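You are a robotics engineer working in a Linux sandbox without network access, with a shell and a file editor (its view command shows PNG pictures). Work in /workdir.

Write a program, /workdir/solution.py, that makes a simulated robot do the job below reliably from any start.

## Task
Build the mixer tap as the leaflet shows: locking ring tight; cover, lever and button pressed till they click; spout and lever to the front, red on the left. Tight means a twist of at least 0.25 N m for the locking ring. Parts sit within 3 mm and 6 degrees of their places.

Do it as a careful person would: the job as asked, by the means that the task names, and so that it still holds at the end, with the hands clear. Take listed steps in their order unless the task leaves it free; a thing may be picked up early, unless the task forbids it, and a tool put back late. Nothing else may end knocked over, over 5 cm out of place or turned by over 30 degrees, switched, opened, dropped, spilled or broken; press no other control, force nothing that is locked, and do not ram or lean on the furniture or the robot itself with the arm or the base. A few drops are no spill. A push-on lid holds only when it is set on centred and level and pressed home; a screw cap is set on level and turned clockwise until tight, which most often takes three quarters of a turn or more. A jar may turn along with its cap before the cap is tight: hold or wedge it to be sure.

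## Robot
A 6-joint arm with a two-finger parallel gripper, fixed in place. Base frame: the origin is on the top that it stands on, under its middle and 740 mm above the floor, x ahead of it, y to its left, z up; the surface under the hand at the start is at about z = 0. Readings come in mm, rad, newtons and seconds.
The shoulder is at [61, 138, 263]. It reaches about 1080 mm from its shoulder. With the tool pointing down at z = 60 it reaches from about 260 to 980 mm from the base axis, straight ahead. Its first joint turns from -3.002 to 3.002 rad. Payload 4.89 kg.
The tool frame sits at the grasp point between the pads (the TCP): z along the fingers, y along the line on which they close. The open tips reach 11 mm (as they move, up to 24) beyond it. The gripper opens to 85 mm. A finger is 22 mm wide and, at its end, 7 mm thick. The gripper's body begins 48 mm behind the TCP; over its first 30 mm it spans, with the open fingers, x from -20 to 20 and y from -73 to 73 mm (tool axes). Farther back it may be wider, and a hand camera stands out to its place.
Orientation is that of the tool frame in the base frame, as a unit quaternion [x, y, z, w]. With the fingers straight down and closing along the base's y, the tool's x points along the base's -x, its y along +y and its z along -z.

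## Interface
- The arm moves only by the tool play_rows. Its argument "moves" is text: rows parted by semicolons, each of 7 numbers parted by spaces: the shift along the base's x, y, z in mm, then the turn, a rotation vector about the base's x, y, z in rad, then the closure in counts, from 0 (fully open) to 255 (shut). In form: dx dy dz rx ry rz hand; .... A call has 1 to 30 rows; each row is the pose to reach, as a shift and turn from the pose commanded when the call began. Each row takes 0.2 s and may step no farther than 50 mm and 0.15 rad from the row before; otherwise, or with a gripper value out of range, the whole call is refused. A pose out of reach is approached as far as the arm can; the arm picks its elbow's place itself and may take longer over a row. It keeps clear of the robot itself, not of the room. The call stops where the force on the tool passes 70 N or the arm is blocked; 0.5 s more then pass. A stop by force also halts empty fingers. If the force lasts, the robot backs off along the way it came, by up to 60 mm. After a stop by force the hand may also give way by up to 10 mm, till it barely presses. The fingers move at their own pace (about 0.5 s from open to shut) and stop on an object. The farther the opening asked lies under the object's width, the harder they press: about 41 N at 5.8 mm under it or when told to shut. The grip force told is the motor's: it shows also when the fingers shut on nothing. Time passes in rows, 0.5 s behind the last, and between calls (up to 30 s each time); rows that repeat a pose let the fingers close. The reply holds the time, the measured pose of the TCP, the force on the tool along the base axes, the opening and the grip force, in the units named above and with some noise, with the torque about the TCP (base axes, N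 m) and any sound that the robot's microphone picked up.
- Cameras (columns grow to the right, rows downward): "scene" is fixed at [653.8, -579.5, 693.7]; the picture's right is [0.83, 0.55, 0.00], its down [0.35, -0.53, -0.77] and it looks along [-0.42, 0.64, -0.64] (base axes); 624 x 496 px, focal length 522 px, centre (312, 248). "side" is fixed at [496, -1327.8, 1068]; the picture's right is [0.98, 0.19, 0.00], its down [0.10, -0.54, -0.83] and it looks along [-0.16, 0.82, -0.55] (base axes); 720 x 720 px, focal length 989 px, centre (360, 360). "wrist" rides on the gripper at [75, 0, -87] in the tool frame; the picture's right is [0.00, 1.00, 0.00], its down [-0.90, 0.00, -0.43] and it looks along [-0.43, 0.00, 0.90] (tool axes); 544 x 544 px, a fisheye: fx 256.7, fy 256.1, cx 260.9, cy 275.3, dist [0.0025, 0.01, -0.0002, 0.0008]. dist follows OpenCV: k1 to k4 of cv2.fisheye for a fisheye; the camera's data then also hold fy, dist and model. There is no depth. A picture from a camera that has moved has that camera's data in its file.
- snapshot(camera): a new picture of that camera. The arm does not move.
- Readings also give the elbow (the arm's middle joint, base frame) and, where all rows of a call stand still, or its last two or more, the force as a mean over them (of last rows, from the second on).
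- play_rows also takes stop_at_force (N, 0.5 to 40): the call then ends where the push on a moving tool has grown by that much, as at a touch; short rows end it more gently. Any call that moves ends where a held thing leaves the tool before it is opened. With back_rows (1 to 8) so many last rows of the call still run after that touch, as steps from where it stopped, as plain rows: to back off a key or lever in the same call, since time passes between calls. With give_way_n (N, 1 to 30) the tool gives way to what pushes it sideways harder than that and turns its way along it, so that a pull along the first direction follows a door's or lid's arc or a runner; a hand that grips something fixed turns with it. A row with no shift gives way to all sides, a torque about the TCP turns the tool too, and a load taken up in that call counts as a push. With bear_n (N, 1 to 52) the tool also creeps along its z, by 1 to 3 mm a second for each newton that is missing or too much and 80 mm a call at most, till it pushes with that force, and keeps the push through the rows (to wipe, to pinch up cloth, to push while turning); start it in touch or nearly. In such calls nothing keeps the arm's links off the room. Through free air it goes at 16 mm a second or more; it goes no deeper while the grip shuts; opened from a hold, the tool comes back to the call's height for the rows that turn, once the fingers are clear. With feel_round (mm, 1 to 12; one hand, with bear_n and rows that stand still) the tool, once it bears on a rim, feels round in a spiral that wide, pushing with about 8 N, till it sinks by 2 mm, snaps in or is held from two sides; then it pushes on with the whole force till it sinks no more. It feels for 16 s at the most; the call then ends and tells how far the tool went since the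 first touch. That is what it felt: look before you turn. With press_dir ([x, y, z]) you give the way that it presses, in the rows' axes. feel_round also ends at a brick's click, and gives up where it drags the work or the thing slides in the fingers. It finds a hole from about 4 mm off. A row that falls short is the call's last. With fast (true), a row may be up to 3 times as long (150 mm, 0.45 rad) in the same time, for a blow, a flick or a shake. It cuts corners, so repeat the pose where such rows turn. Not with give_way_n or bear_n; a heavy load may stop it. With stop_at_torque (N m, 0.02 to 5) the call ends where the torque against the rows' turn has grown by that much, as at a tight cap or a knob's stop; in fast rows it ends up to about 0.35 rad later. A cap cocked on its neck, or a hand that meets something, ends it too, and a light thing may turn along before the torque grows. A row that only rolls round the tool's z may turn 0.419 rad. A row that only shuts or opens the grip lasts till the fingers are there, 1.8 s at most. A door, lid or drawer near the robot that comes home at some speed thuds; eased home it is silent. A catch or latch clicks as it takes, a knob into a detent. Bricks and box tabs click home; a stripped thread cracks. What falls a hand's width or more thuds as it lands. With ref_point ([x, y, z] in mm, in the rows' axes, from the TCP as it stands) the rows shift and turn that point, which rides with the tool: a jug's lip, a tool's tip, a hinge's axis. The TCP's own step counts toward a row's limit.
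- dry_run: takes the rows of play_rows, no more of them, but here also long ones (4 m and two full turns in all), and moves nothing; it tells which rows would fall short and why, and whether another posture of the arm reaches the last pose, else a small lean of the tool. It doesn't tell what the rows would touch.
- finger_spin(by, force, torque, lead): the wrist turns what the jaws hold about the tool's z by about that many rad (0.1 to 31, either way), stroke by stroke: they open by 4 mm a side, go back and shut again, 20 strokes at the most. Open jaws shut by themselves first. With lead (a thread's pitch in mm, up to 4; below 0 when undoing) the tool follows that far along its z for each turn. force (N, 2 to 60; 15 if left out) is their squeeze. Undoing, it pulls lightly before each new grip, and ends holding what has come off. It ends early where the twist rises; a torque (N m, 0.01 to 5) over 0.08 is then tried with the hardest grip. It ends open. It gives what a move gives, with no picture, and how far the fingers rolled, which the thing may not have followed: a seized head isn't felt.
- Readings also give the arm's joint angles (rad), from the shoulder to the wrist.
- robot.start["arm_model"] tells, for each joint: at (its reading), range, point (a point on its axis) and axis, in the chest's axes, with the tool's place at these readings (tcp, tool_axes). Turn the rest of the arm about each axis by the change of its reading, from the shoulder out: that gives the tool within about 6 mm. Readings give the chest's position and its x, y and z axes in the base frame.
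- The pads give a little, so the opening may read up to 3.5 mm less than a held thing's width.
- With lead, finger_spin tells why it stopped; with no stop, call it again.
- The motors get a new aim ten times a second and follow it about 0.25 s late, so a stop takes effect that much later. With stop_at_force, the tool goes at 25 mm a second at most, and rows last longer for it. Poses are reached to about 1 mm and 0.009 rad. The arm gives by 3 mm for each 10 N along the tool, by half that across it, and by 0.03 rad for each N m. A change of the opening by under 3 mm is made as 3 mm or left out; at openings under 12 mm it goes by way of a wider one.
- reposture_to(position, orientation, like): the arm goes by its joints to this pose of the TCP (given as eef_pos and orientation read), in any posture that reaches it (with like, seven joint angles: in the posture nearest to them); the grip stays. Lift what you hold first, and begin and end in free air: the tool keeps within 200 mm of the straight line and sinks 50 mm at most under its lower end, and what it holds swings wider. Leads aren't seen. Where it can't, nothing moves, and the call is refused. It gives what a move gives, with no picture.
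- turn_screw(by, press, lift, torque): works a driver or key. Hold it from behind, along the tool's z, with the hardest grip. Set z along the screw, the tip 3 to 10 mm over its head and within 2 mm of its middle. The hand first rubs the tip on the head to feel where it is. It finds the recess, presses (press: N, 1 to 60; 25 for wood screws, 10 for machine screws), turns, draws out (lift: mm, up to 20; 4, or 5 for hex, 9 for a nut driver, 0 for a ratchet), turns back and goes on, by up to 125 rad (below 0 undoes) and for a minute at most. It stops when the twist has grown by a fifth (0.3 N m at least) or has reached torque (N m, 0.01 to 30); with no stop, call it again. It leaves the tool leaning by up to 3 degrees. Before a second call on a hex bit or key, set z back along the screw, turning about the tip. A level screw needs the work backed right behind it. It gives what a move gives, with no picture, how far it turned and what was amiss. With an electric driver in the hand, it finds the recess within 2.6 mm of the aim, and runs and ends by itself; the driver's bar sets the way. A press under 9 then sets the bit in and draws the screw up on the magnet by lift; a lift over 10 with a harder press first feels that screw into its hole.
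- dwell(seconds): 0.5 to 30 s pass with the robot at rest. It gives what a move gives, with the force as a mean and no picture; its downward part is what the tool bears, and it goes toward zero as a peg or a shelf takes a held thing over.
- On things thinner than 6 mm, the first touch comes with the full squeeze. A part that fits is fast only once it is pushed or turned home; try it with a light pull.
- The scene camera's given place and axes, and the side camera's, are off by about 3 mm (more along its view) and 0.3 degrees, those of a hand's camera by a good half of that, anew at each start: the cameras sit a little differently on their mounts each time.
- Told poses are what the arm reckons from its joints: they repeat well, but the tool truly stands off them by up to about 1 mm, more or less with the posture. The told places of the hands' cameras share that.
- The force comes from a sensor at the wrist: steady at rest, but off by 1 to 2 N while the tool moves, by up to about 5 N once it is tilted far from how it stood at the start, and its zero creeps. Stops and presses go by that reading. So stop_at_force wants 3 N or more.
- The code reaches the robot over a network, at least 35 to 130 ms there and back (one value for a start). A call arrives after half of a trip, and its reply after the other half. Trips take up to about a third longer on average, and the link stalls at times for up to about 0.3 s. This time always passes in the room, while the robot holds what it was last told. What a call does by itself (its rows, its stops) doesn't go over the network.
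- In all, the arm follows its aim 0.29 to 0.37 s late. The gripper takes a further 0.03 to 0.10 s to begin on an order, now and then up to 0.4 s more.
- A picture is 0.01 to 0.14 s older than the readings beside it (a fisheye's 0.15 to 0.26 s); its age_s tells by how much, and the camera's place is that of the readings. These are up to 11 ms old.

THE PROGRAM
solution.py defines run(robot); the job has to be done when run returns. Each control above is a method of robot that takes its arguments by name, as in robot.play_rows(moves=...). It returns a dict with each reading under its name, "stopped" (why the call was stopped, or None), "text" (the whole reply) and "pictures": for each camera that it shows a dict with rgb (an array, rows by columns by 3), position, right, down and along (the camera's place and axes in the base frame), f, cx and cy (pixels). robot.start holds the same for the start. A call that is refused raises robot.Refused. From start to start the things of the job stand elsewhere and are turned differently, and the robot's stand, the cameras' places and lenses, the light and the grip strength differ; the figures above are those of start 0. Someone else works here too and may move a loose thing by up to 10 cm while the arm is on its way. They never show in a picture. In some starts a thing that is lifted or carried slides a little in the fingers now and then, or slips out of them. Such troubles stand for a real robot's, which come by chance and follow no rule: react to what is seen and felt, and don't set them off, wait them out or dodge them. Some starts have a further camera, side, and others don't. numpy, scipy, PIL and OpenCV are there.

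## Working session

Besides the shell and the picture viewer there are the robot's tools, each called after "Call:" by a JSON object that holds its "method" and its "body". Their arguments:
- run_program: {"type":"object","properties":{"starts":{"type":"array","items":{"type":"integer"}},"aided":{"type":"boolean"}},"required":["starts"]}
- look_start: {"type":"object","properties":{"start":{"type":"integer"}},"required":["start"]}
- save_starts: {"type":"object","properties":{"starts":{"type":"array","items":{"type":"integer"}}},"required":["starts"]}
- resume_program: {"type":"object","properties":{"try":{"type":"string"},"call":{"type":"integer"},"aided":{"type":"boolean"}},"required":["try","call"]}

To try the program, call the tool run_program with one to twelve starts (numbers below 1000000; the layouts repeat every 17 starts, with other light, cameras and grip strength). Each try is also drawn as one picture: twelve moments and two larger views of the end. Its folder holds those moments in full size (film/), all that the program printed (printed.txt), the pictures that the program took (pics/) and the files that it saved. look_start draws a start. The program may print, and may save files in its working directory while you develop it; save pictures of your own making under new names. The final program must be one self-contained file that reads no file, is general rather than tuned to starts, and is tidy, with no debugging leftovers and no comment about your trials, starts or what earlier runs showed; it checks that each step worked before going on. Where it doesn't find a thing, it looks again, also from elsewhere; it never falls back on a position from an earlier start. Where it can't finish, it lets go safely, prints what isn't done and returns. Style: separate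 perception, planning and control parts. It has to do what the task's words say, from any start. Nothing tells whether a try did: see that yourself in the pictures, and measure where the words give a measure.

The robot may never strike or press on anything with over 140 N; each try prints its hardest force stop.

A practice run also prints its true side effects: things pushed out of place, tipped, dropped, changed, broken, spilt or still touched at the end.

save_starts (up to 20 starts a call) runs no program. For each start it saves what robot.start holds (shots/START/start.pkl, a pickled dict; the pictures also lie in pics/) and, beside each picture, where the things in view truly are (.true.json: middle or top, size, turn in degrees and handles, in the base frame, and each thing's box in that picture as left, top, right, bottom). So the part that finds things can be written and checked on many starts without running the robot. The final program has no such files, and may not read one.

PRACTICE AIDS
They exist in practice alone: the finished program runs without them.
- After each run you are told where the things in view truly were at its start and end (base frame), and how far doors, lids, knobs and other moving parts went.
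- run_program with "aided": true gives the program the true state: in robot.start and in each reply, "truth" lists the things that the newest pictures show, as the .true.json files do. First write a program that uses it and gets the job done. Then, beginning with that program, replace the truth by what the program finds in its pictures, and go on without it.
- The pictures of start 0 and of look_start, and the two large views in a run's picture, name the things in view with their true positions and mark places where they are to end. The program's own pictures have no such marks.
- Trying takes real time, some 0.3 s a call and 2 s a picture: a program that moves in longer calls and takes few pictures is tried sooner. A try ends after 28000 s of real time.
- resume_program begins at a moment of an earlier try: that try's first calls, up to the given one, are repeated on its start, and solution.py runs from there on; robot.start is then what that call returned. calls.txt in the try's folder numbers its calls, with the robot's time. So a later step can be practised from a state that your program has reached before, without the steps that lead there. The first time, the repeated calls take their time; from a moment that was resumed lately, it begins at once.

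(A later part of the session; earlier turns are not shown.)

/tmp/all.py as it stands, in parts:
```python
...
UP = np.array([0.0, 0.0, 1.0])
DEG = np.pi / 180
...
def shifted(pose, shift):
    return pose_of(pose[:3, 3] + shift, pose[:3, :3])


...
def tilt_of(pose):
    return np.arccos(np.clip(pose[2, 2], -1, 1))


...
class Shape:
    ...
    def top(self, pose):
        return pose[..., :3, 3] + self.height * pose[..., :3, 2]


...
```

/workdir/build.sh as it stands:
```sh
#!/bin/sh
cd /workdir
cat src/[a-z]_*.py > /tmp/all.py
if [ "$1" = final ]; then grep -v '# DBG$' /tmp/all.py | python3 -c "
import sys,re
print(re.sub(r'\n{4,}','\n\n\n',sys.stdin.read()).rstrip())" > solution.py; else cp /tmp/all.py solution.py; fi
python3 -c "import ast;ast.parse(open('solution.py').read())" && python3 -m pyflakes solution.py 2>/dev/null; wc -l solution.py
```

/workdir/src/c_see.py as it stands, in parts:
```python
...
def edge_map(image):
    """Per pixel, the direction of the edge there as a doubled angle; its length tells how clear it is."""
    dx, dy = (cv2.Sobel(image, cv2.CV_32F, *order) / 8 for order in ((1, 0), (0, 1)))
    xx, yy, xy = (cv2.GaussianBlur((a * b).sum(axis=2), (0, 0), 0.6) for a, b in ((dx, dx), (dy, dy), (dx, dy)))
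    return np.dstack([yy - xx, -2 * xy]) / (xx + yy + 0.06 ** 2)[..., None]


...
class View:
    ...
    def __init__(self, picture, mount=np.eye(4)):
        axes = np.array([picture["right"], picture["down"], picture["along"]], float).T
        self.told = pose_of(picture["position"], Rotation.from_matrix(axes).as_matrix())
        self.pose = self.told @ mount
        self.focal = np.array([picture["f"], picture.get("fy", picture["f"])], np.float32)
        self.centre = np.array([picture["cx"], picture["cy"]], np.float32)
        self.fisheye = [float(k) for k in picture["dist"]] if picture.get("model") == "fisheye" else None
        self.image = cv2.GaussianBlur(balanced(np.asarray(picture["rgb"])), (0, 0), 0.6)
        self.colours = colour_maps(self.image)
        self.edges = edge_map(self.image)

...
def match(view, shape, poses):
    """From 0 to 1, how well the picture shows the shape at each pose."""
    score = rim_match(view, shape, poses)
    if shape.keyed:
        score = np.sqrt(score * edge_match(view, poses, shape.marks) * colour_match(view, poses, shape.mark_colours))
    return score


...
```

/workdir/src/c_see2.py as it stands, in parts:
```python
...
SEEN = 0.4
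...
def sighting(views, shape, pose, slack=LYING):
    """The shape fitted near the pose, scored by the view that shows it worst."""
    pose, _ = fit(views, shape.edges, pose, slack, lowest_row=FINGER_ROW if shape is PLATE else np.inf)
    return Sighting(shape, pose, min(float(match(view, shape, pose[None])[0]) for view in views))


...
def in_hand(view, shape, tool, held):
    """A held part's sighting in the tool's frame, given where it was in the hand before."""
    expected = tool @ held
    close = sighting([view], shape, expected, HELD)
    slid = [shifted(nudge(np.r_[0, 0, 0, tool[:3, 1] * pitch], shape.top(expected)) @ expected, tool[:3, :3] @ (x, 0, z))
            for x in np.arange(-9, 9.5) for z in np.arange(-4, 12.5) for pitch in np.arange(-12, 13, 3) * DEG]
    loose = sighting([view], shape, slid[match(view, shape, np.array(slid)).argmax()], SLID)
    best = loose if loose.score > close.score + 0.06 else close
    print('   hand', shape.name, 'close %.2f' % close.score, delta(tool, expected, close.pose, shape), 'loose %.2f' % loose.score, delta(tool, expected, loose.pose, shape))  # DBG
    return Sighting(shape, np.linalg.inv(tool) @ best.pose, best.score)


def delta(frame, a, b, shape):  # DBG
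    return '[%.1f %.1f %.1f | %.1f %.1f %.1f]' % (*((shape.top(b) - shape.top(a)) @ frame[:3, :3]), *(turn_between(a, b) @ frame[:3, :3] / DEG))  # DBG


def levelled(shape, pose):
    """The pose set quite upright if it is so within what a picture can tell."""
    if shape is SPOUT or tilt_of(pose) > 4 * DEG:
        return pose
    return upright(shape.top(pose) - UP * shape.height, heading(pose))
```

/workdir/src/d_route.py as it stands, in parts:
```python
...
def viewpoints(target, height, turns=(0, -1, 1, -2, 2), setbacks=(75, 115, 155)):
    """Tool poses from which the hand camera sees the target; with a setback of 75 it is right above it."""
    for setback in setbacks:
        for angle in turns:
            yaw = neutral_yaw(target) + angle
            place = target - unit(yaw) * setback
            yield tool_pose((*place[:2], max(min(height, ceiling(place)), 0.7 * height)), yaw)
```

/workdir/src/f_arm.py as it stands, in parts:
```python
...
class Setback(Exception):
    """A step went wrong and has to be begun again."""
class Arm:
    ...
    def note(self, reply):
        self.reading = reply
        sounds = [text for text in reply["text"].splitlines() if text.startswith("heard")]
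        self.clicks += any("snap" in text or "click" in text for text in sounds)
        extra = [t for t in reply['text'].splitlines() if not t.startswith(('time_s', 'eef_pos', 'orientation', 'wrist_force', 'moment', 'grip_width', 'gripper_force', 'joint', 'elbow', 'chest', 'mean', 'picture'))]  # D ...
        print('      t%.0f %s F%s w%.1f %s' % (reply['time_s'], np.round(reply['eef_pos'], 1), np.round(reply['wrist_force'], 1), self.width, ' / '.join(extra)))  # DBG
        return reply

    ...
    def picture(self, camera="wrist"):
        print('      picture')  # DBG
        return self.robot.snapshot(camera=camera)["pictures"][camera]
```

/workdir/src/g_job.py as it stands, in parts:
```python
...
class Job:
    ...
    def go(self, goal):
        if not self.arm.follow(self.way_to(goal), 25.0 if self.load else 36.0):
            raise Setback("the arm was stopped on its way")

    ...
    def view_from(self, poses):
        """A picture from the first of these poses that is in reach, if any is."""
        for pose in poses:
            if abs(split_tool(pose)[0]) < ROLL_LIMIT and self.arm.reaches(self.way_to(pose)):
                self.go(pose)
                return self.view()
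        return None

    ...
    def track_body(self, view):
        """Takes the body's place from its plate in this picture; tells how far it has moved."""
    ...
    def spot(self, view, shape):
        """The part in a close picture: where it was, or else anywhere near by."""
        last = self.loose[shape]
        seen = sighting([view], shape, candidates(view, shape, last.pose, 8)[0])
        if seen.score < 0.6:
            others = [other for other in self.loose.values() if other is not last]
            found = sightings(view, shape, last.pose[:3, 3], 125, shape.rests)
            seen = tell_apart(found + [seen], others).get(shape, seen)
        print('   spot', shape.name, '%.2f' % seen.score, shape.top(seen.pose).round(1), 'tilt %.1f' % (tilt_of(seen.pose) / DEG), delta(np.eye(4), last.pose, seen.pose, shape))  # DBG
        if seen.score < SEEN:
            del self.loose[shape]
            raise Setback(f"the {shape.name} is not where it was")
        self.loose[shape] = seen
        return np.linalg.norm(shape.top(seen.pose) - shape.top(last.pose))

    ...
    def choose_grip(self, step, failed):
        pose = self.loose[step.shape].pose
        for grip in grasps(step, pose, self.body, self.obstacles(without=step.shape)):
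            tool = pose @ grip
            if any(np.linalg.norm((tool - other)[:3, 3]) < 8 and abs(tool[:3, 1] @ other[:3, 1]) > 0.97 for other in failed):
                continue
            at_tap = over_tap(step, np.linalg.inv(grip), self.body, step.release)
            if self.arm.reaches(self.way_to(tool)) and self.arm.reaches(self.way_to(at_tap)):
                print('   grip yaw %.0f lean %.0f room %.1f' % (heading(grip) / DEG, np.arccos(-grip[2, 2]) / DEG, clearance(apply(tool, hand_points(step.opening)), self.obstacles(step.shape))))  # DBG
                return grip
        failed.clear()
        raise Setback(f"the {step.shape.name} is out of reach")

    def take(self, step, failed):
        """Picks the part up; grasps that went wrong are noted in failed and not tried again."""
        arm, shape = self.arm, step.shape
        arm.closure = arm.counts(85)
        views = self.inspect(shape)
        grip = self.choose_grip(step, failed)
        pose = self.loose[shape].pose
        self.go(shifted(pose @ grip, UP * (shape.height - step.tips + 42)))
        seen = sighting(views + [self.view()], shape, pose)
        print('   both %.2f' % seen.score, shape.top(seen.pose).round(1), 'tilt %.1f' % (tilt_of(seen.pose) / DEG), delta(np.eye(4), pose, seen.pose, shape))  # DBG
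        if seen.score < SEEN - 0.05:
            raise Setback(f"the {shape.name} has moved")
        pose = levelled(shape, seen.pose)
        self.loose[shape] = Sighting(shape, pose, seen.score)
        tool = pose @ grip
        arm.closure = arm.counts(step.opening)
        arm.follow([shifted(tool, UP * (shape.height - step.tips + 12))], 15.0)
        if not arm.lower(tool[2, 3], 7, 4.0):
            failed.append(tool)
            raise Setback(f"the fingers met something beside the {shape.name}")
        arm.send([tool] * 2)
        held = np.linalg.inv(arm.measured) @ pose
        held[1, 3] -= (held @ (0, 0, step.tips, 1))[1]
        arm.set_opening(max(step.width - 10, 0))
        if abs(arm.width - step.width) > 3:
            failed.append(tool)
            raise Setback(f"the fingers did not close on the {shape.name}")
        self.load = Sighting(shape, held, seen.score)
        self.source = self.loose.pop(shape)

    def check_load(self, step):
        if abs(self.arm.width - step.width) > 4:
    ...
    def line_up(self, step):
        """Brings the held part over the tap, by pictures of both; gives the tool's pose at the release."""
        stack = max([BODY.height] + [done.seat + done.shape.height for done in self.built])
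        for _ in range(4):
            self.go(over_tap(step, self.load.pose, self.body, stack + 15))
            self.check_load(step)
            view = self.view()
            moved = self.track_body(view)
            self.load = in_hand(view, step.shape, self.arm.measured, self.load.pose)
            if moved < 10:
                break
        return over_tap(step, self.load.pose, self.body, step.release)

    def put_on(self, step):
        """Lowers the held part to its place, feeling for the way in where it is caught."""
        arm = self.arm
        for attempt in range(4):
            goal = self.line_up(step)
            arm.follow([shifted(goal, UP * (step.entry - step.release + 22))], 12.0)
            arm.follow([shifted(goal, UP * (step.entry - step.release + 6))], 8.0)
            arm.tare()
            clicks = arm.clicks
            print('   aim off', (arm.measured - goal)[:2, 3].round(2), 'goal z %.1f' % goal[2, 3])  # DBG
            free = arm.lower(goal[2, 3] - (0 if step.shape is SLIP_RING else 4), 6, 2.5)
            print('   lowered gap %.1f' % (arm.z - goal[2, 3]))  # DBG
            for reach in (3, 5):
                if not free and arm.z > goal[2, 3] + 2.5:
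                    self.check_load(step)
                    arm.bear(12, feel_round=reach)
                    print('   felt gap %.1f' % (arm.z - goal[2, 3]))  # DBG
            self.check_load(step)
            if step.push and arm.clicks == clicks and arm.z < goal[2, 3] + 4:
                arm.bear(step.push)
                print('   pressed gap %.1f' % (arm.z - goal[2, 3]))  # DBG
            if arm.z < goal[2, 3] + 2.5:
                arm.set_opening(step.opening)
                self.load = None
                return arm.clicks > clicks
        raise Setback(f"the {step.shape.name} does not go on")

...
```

View /tmp/a.png

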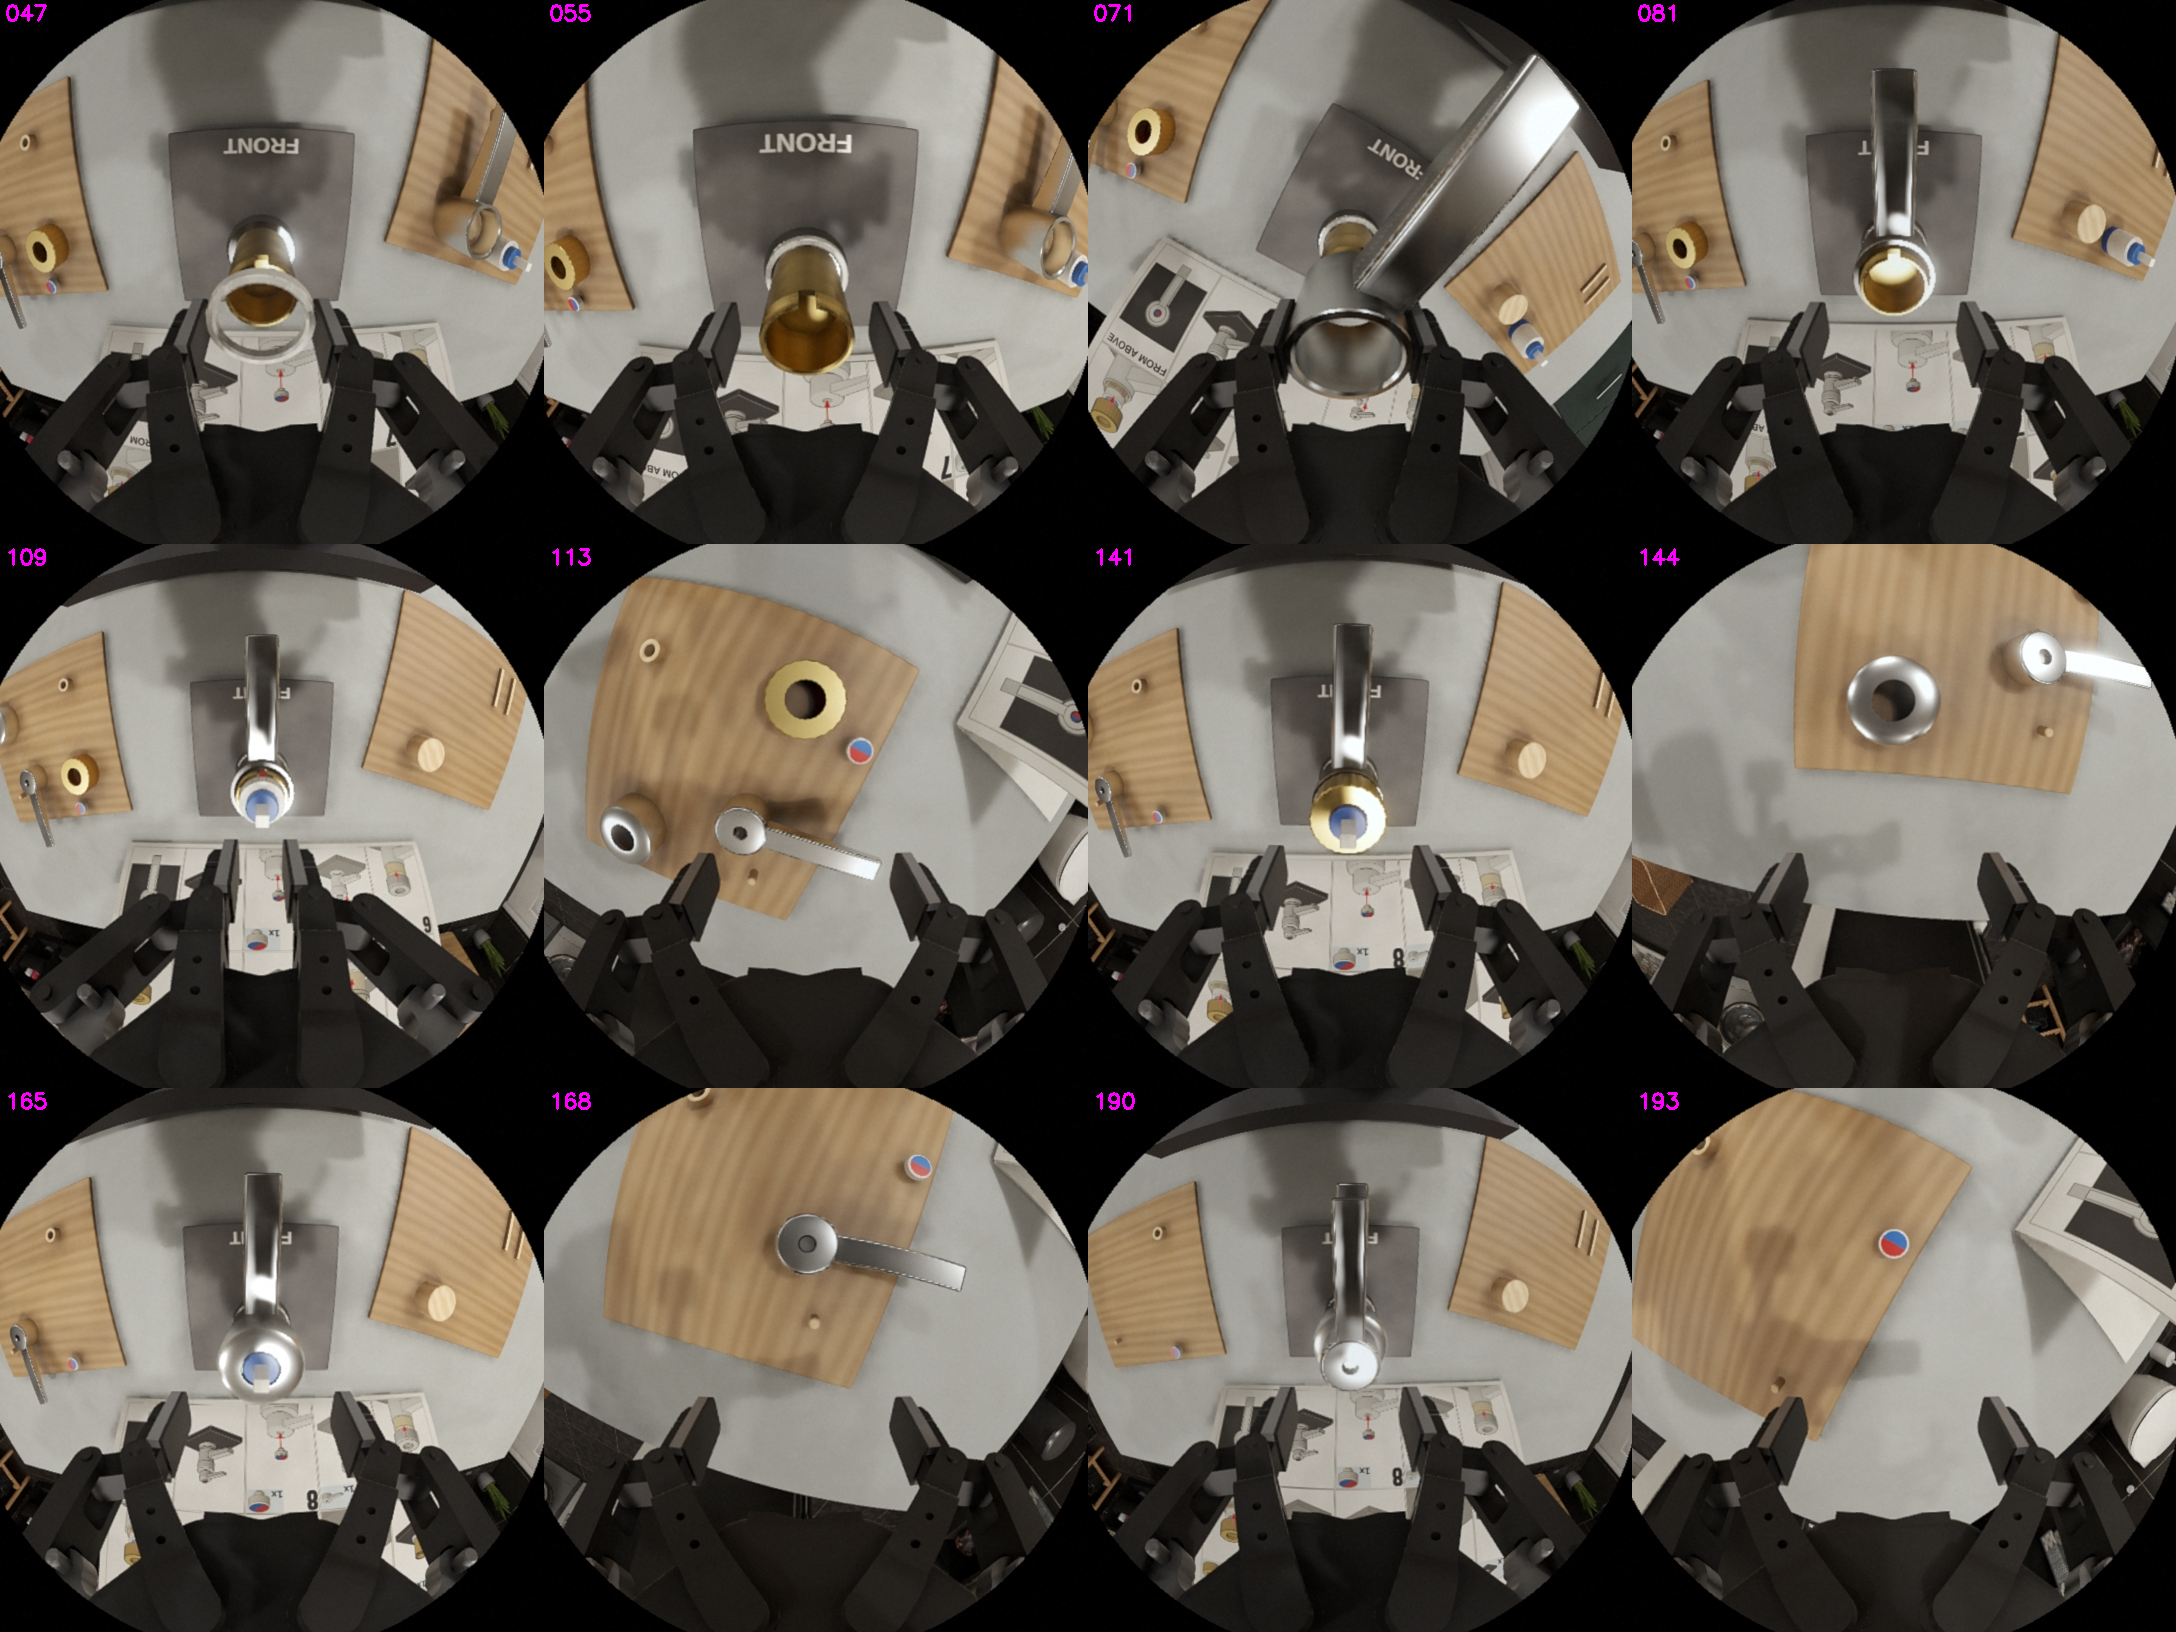

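```bash
cd /workdir/runs/013_start5; awk '/hand spout/,/plate 0.50/' printed.txt | cut -c1-260; awk '/hand locking/,/rolled 17.5/' printed.txt | cut -c1-200;  awk '/hand cover/,/plate/' printed.txt | cut -c1-200;awk '/hand lever/,/STEP/' printed.txt | cut -c1-200
```

```text
   hand spout close 0.34 [-0.5 -0.3 -0.1 | 0.0 0.1 0.5] loose 0.73 [-1.7 -0.3 0.2 | -0.9 1.9 0.3]
      t90 [351.2 -20.7 166.6] F[-0.1 -0.3 -3.6] w52.9 
      t91 [351.  -20.7 150.4] F[-0.1 -1.1 -2.8] w52.9 
   aim off [ 0.21 -0.01] goal z 82.5
      t95 [351.7 -19.7 115.5] F[ 0.1 -1.2 -2.5] w52.9 stopped in row 17: the force on the tool changed by as much as was asked; the commanded pose now lies on the row's line, as far along as the tool got
   lowered gap 33.0
      t100 [353.5 -19.3  81.7] F[-0.6 -1.1 -2.3] w52.9 the tool went since the first touch: [1.6, 0.6, -33.0] / stopped in row 6: it sank and bears again, or is held from two sides; the commanded pose is now the measured one
   felt gap -0.8
      t102 [353.6 -19.3  81.6] F[-1.  -1.2  0.2] w65.2 
   clicked False
      t104 [351.5 -20.3 154.5] F[-0.9 -0.9  0. ] w65.2 
      picture
   plate 0.50 [-0.5 -0.1 -0.0 | -0.0 -0.0 0.0]
   hand locking ring close 0.55 [0.2 -0.8 0.3 | 0.1 0.1 0.0] loose 0.51 [-1.5 -0.4 2.7 | 0.5 -2.3 -0.0]
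      t156 [352.8 -19.  173.7] F[-0.3 -0.5 -0.7] w50.4 
      t157 [353.3 -19.3 157.2] F[-1.1 -0.9 -0.7] w50.4 
   aim off [0.17 0.14] goal z 129.4
      t160 [353.8 -19.5 129.4] F[ 0.1 -1.8 -2.8] w50.4 stopped in row 13: the force on the tool changed by as much as was asked; the commanded pose now lies on the row's line, as far along as the tool
   lowered gap -0.0
      t162 [353.8 -19.5 129.3] F[-1.1 -1.6 -0.3] w63.3 
   clicked False
      t163 [352.5 -20.  129.5] F[-0.8 -1.1 -0.5] w63.3 
      t164 [352.4 -19.5 129.5] F[-1.1  1.4  1.2] w50.4 
      t166 [352.4 -19.4 129.1] F[-1.2  3.9  6.8] w50.4 
      t167 [352.4 -19.4 129.2] F[ 1.3  2.7 -0.1] w50.4 
      t169 [352.5 -20.4 130.1] F[-0.7 -0.5 -0.1] w63.3 
      t172 [352.5 -20.9 129.1] F[-0.9 -0.4 -0.6] w63.3 
      t248 [351.4 -19.8 125.1] F[-1.  -1.2  0.4] w73.9 fingers rolled: 17.471 / strokes: 8 / stopped: the twist at the wrist rose to the torque asked for
      t249 [351.4 -19.8 125.1] F[-1.1 -0.9  0.7] w63.3 
   rolled 17.5 True
   hand cover close 0.50 [0.4 -0.5 0.1 | 0.1 -0.1 0.0] loose 0.51 [0.5 -0.5 0.2 | 0.8 -0.7 0.0]
      t274 [351.5 -19.9 168.5] F[-1.3 -0.9 -0.2] w58.5 
      t275 [351.6 -20.1 152. ] F[-1.3 -0.7  1.1] w58.5 
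   aim off [-0.33  0.01] goal z 121.4
      t278 [352.6 -20.1 121. ] F[ 0.  -0.7  0.1] w58.5 stopped in row 14: the force on the tool changed by as much as was asked; the commanded pose now lies on the row's line, as far along as the tool
   lowered gap -0.4
      t280 [353.3 -20.  115.9] F[-1.5  0.9 19.4] w58.5 heard: snap
      t282 [353.3 -20.  115.9] F[ 2.  -0.7  2.9] w58.5 
   pressed gap -5.5
      t283 [353.3 -20.  115.9] F[-0.3 -0.5 -0.2] w71.1 
   clicked True
      t284 [349.6 -20.3 184.8] F[-2.1 -0.3 -0.6] w71.1 
      picture
   plate 0.45 [-0.0 0.5 0.0 | 0.0 0.0 0.1]
   hand lever close 0.54 [0.7 -0.3 0.3 | 0.1 0.2 -0.6] loose 0.58 [-6.4 -0.2 9.6 | -1.6 -6.1 0.1]
      t311 [352.3 -20.5 198.6] F[-1.3 -0.8 -1.2] w39.5 
      t312 [352.2 -20.5 182.7] F[-0.4 -0.8 -0.1] w39.5 
   aim off [-0.38 -0.29] goal z 160.9
      t315 [352.3 -20.3 163. ] F[-1.8 -1.2 -0.8] w39.5 stopped in row 11: the force on the tool changed by as much as was asked; the commanded pose now lies on the row's line, as far along as the tool
   lowered gap 2.1
      t317 [352.7 -20.1 159.7] F[-5.7  1.6 20.3] w39.5 heard: snap
      t318 [352.7 -20.  159.7] F[-1.7 -0.8  3.4] w39.5 
      t319 [352.7 -20.  159.7] F[-0.7 -1.3 -0.4] w39.5 
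   pressed gap -1.2
      t320 [352.7 -20.1 159.6] F[-1.2 -1.  -0.5] w52.4 
   clicked True
      t322 [351.1 -20.7 218.7] F[-0.3 -0.6 -0.2] w52.4 
      picture
   plate 0.47 [0.5 0.5 0.0 | 0.0 -0.0 -0.0]
   seated spout 0.00 [-0.3 -0.0 -0.1 | 0.1 -0.1 0.6]
   seated lever 0.68 [0.0 0.3 -0.8 | 0.2 -0.0 0.5]
STEP button
```

```bash
cd /workdir; python3 - <<'E'
p='src/c_see.py';s=open(p).read()
s=s.replace('''    return np.dstack([yy - xx, -2 * xy]) / (xx + yy + 0.06 ** 2)[..., None]''','''    faint = 0.015 + 0.045 * image.max(axis=2)
    return np.dstack([yy - xx, -2 * xy]) / (xx + yy + faint ** 2)[..., None]''')
s=s.replace('''        self.pose = self.told @ mount
''','''        self.pose = self.told @ mount
        self.raw = picture  # DBG
''')
open(p,'w').write(s)
p='src/c_see2.py';s=open(p).read()
s=s.replace('''    expected = tool @ held
''','''    expected = tool @ held
    record('hand', view, shape=shape.name, tool=tool, held=held)  # DBG
''')
s=s.replace('''def delta(''','''RECORD = []  # DBG
TRUTH = {}  # DBG
def record(kind, view, **data):  # DBG
    pic = dict(view.raw); pic['rgb'] = cv2.imencode('.png', np.asarray(pic['rgb']))[1].tobytes()  # DBG
    RECORD.append(dict(tag=kind, pic=pic, mount=np.linalg.inv(view.told) @ view.pose, truth=dict(TRUTH), **data))  # DBG
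def delta(''')
s=s.replace('''    """The shape fitted near the pose, scored by the view that shows it worst."""''','''    """The shape fitted near the pose, scored by the newest view."""''')
s=s.replace('''min(float(match(view, shape, pose[None])[0]) for view in views))''','''float(match(views[-1], shape, pose[None])[0]))''')
open(p,'w').write(s)

p='src/f_arm.py';s=open(p).read()
s=s.replace('''        return self.robot.snapshot(camera=camera)["pictures"][camera]''','''        reply = self.robot.snapshot(camera=camera)
        for t in reply.get('truth', []):  # DBG
            old = TRUTH.get(t['name']); TRUTH[t['name']] = t  # DBG
            if old and np.linalg.norm(np.subtract(t['centre'], old['centre'])) > 2.5: print('   TRUTH', t['name'], old['centre'], '->', t['centre'], 'yaw', old['yaw'], t['yaw'], 'tilt', t['tilt'])  # DBG
        return reply["pictures"][camera]''')
s=s.replace(''''mean', 'picture'))]''',''''mean', 'picture', 'truth'))]''').replace("' / '.join(extra))","' / '.join(extra).replace('the commanded pose now lies on the row', '').replace('the force on the tool changed by as much as was asked', 'FORCE')[:200])")
open(p,'w').write(s)

p='src/g_job.py';s=open(p).read()
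a=s.index("        seen = sighting(views + [self.view()], shape, pose)");b=s.index("        pose = levelled(")
s=s[:a]+'''        seen = sighting(views + [self.view()], shape, pose)
        print('   both %.2f' % seen.score, shape.top(seen.pose).round(1), 'tilt %.1f' % (tilt_of(seen.pose) / DEG), delta(np.eye(4), pose, seen.pose, shape))  # DBG
        if seen.score < SEEN:
            view = self.view_from(viewpoints(shape.top(pose), shape.top(pose)[2] + 70, (1.5, -1.5, 0), (20, 110)))
            seen = sighting(views + [view], shape, pose) if view else seen
            print('   again %.2f' % seen.score)  # DBG
            if seen.score < SEEN:
                raise Setback(f"the {shape.name} has moved")
            self.go(shifted(pose @ grip, UP * (shape.height - step.tips + 42)))
'''+s[b:]
s=s.replace('''        self.source = self.loose.pop(shape)
''','''        self.source = self.loose.pop(shape)
        record('grasp', self.view(), shape=shape.name, tool=arm.measured, held=held)  # DBG
''')
s=s.replace('''        self.track_body(view)
        for done''','''        self.track_body(view)
        record('seated', view, shape=step.shape.name, body=self.body)  # DBG
        for done''')
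s=s.replace('''        if seen.score < SEEN:
            del self''','''        record('spot', view, shape=shape.name, pose=seen.pose)  # DBG
        if seen.score < SEEN:
            del self''')
s=s.replace("np.arccos(-grip[2, 2])","np.arccos(min(1, -grip[2, 2]))")
s=s.replace('''            if arm.z < goal[2, 3] + 2.5:
                arm.set''','''            if arm.z < goal[2, 3] + 2.5:
                print('   ended off', ((arm.measured - goal)[:3, 3] @ goal[:3, :3]).round(1))  # DBG
                arm.set''')
s+='''    import pickle; pickle.dump(RECORD, open('log.pkl', 'wb'))  # DBG
'''
open(p,'w').write(s)
E
./build.sh
```

```text
1170 solution.py
```

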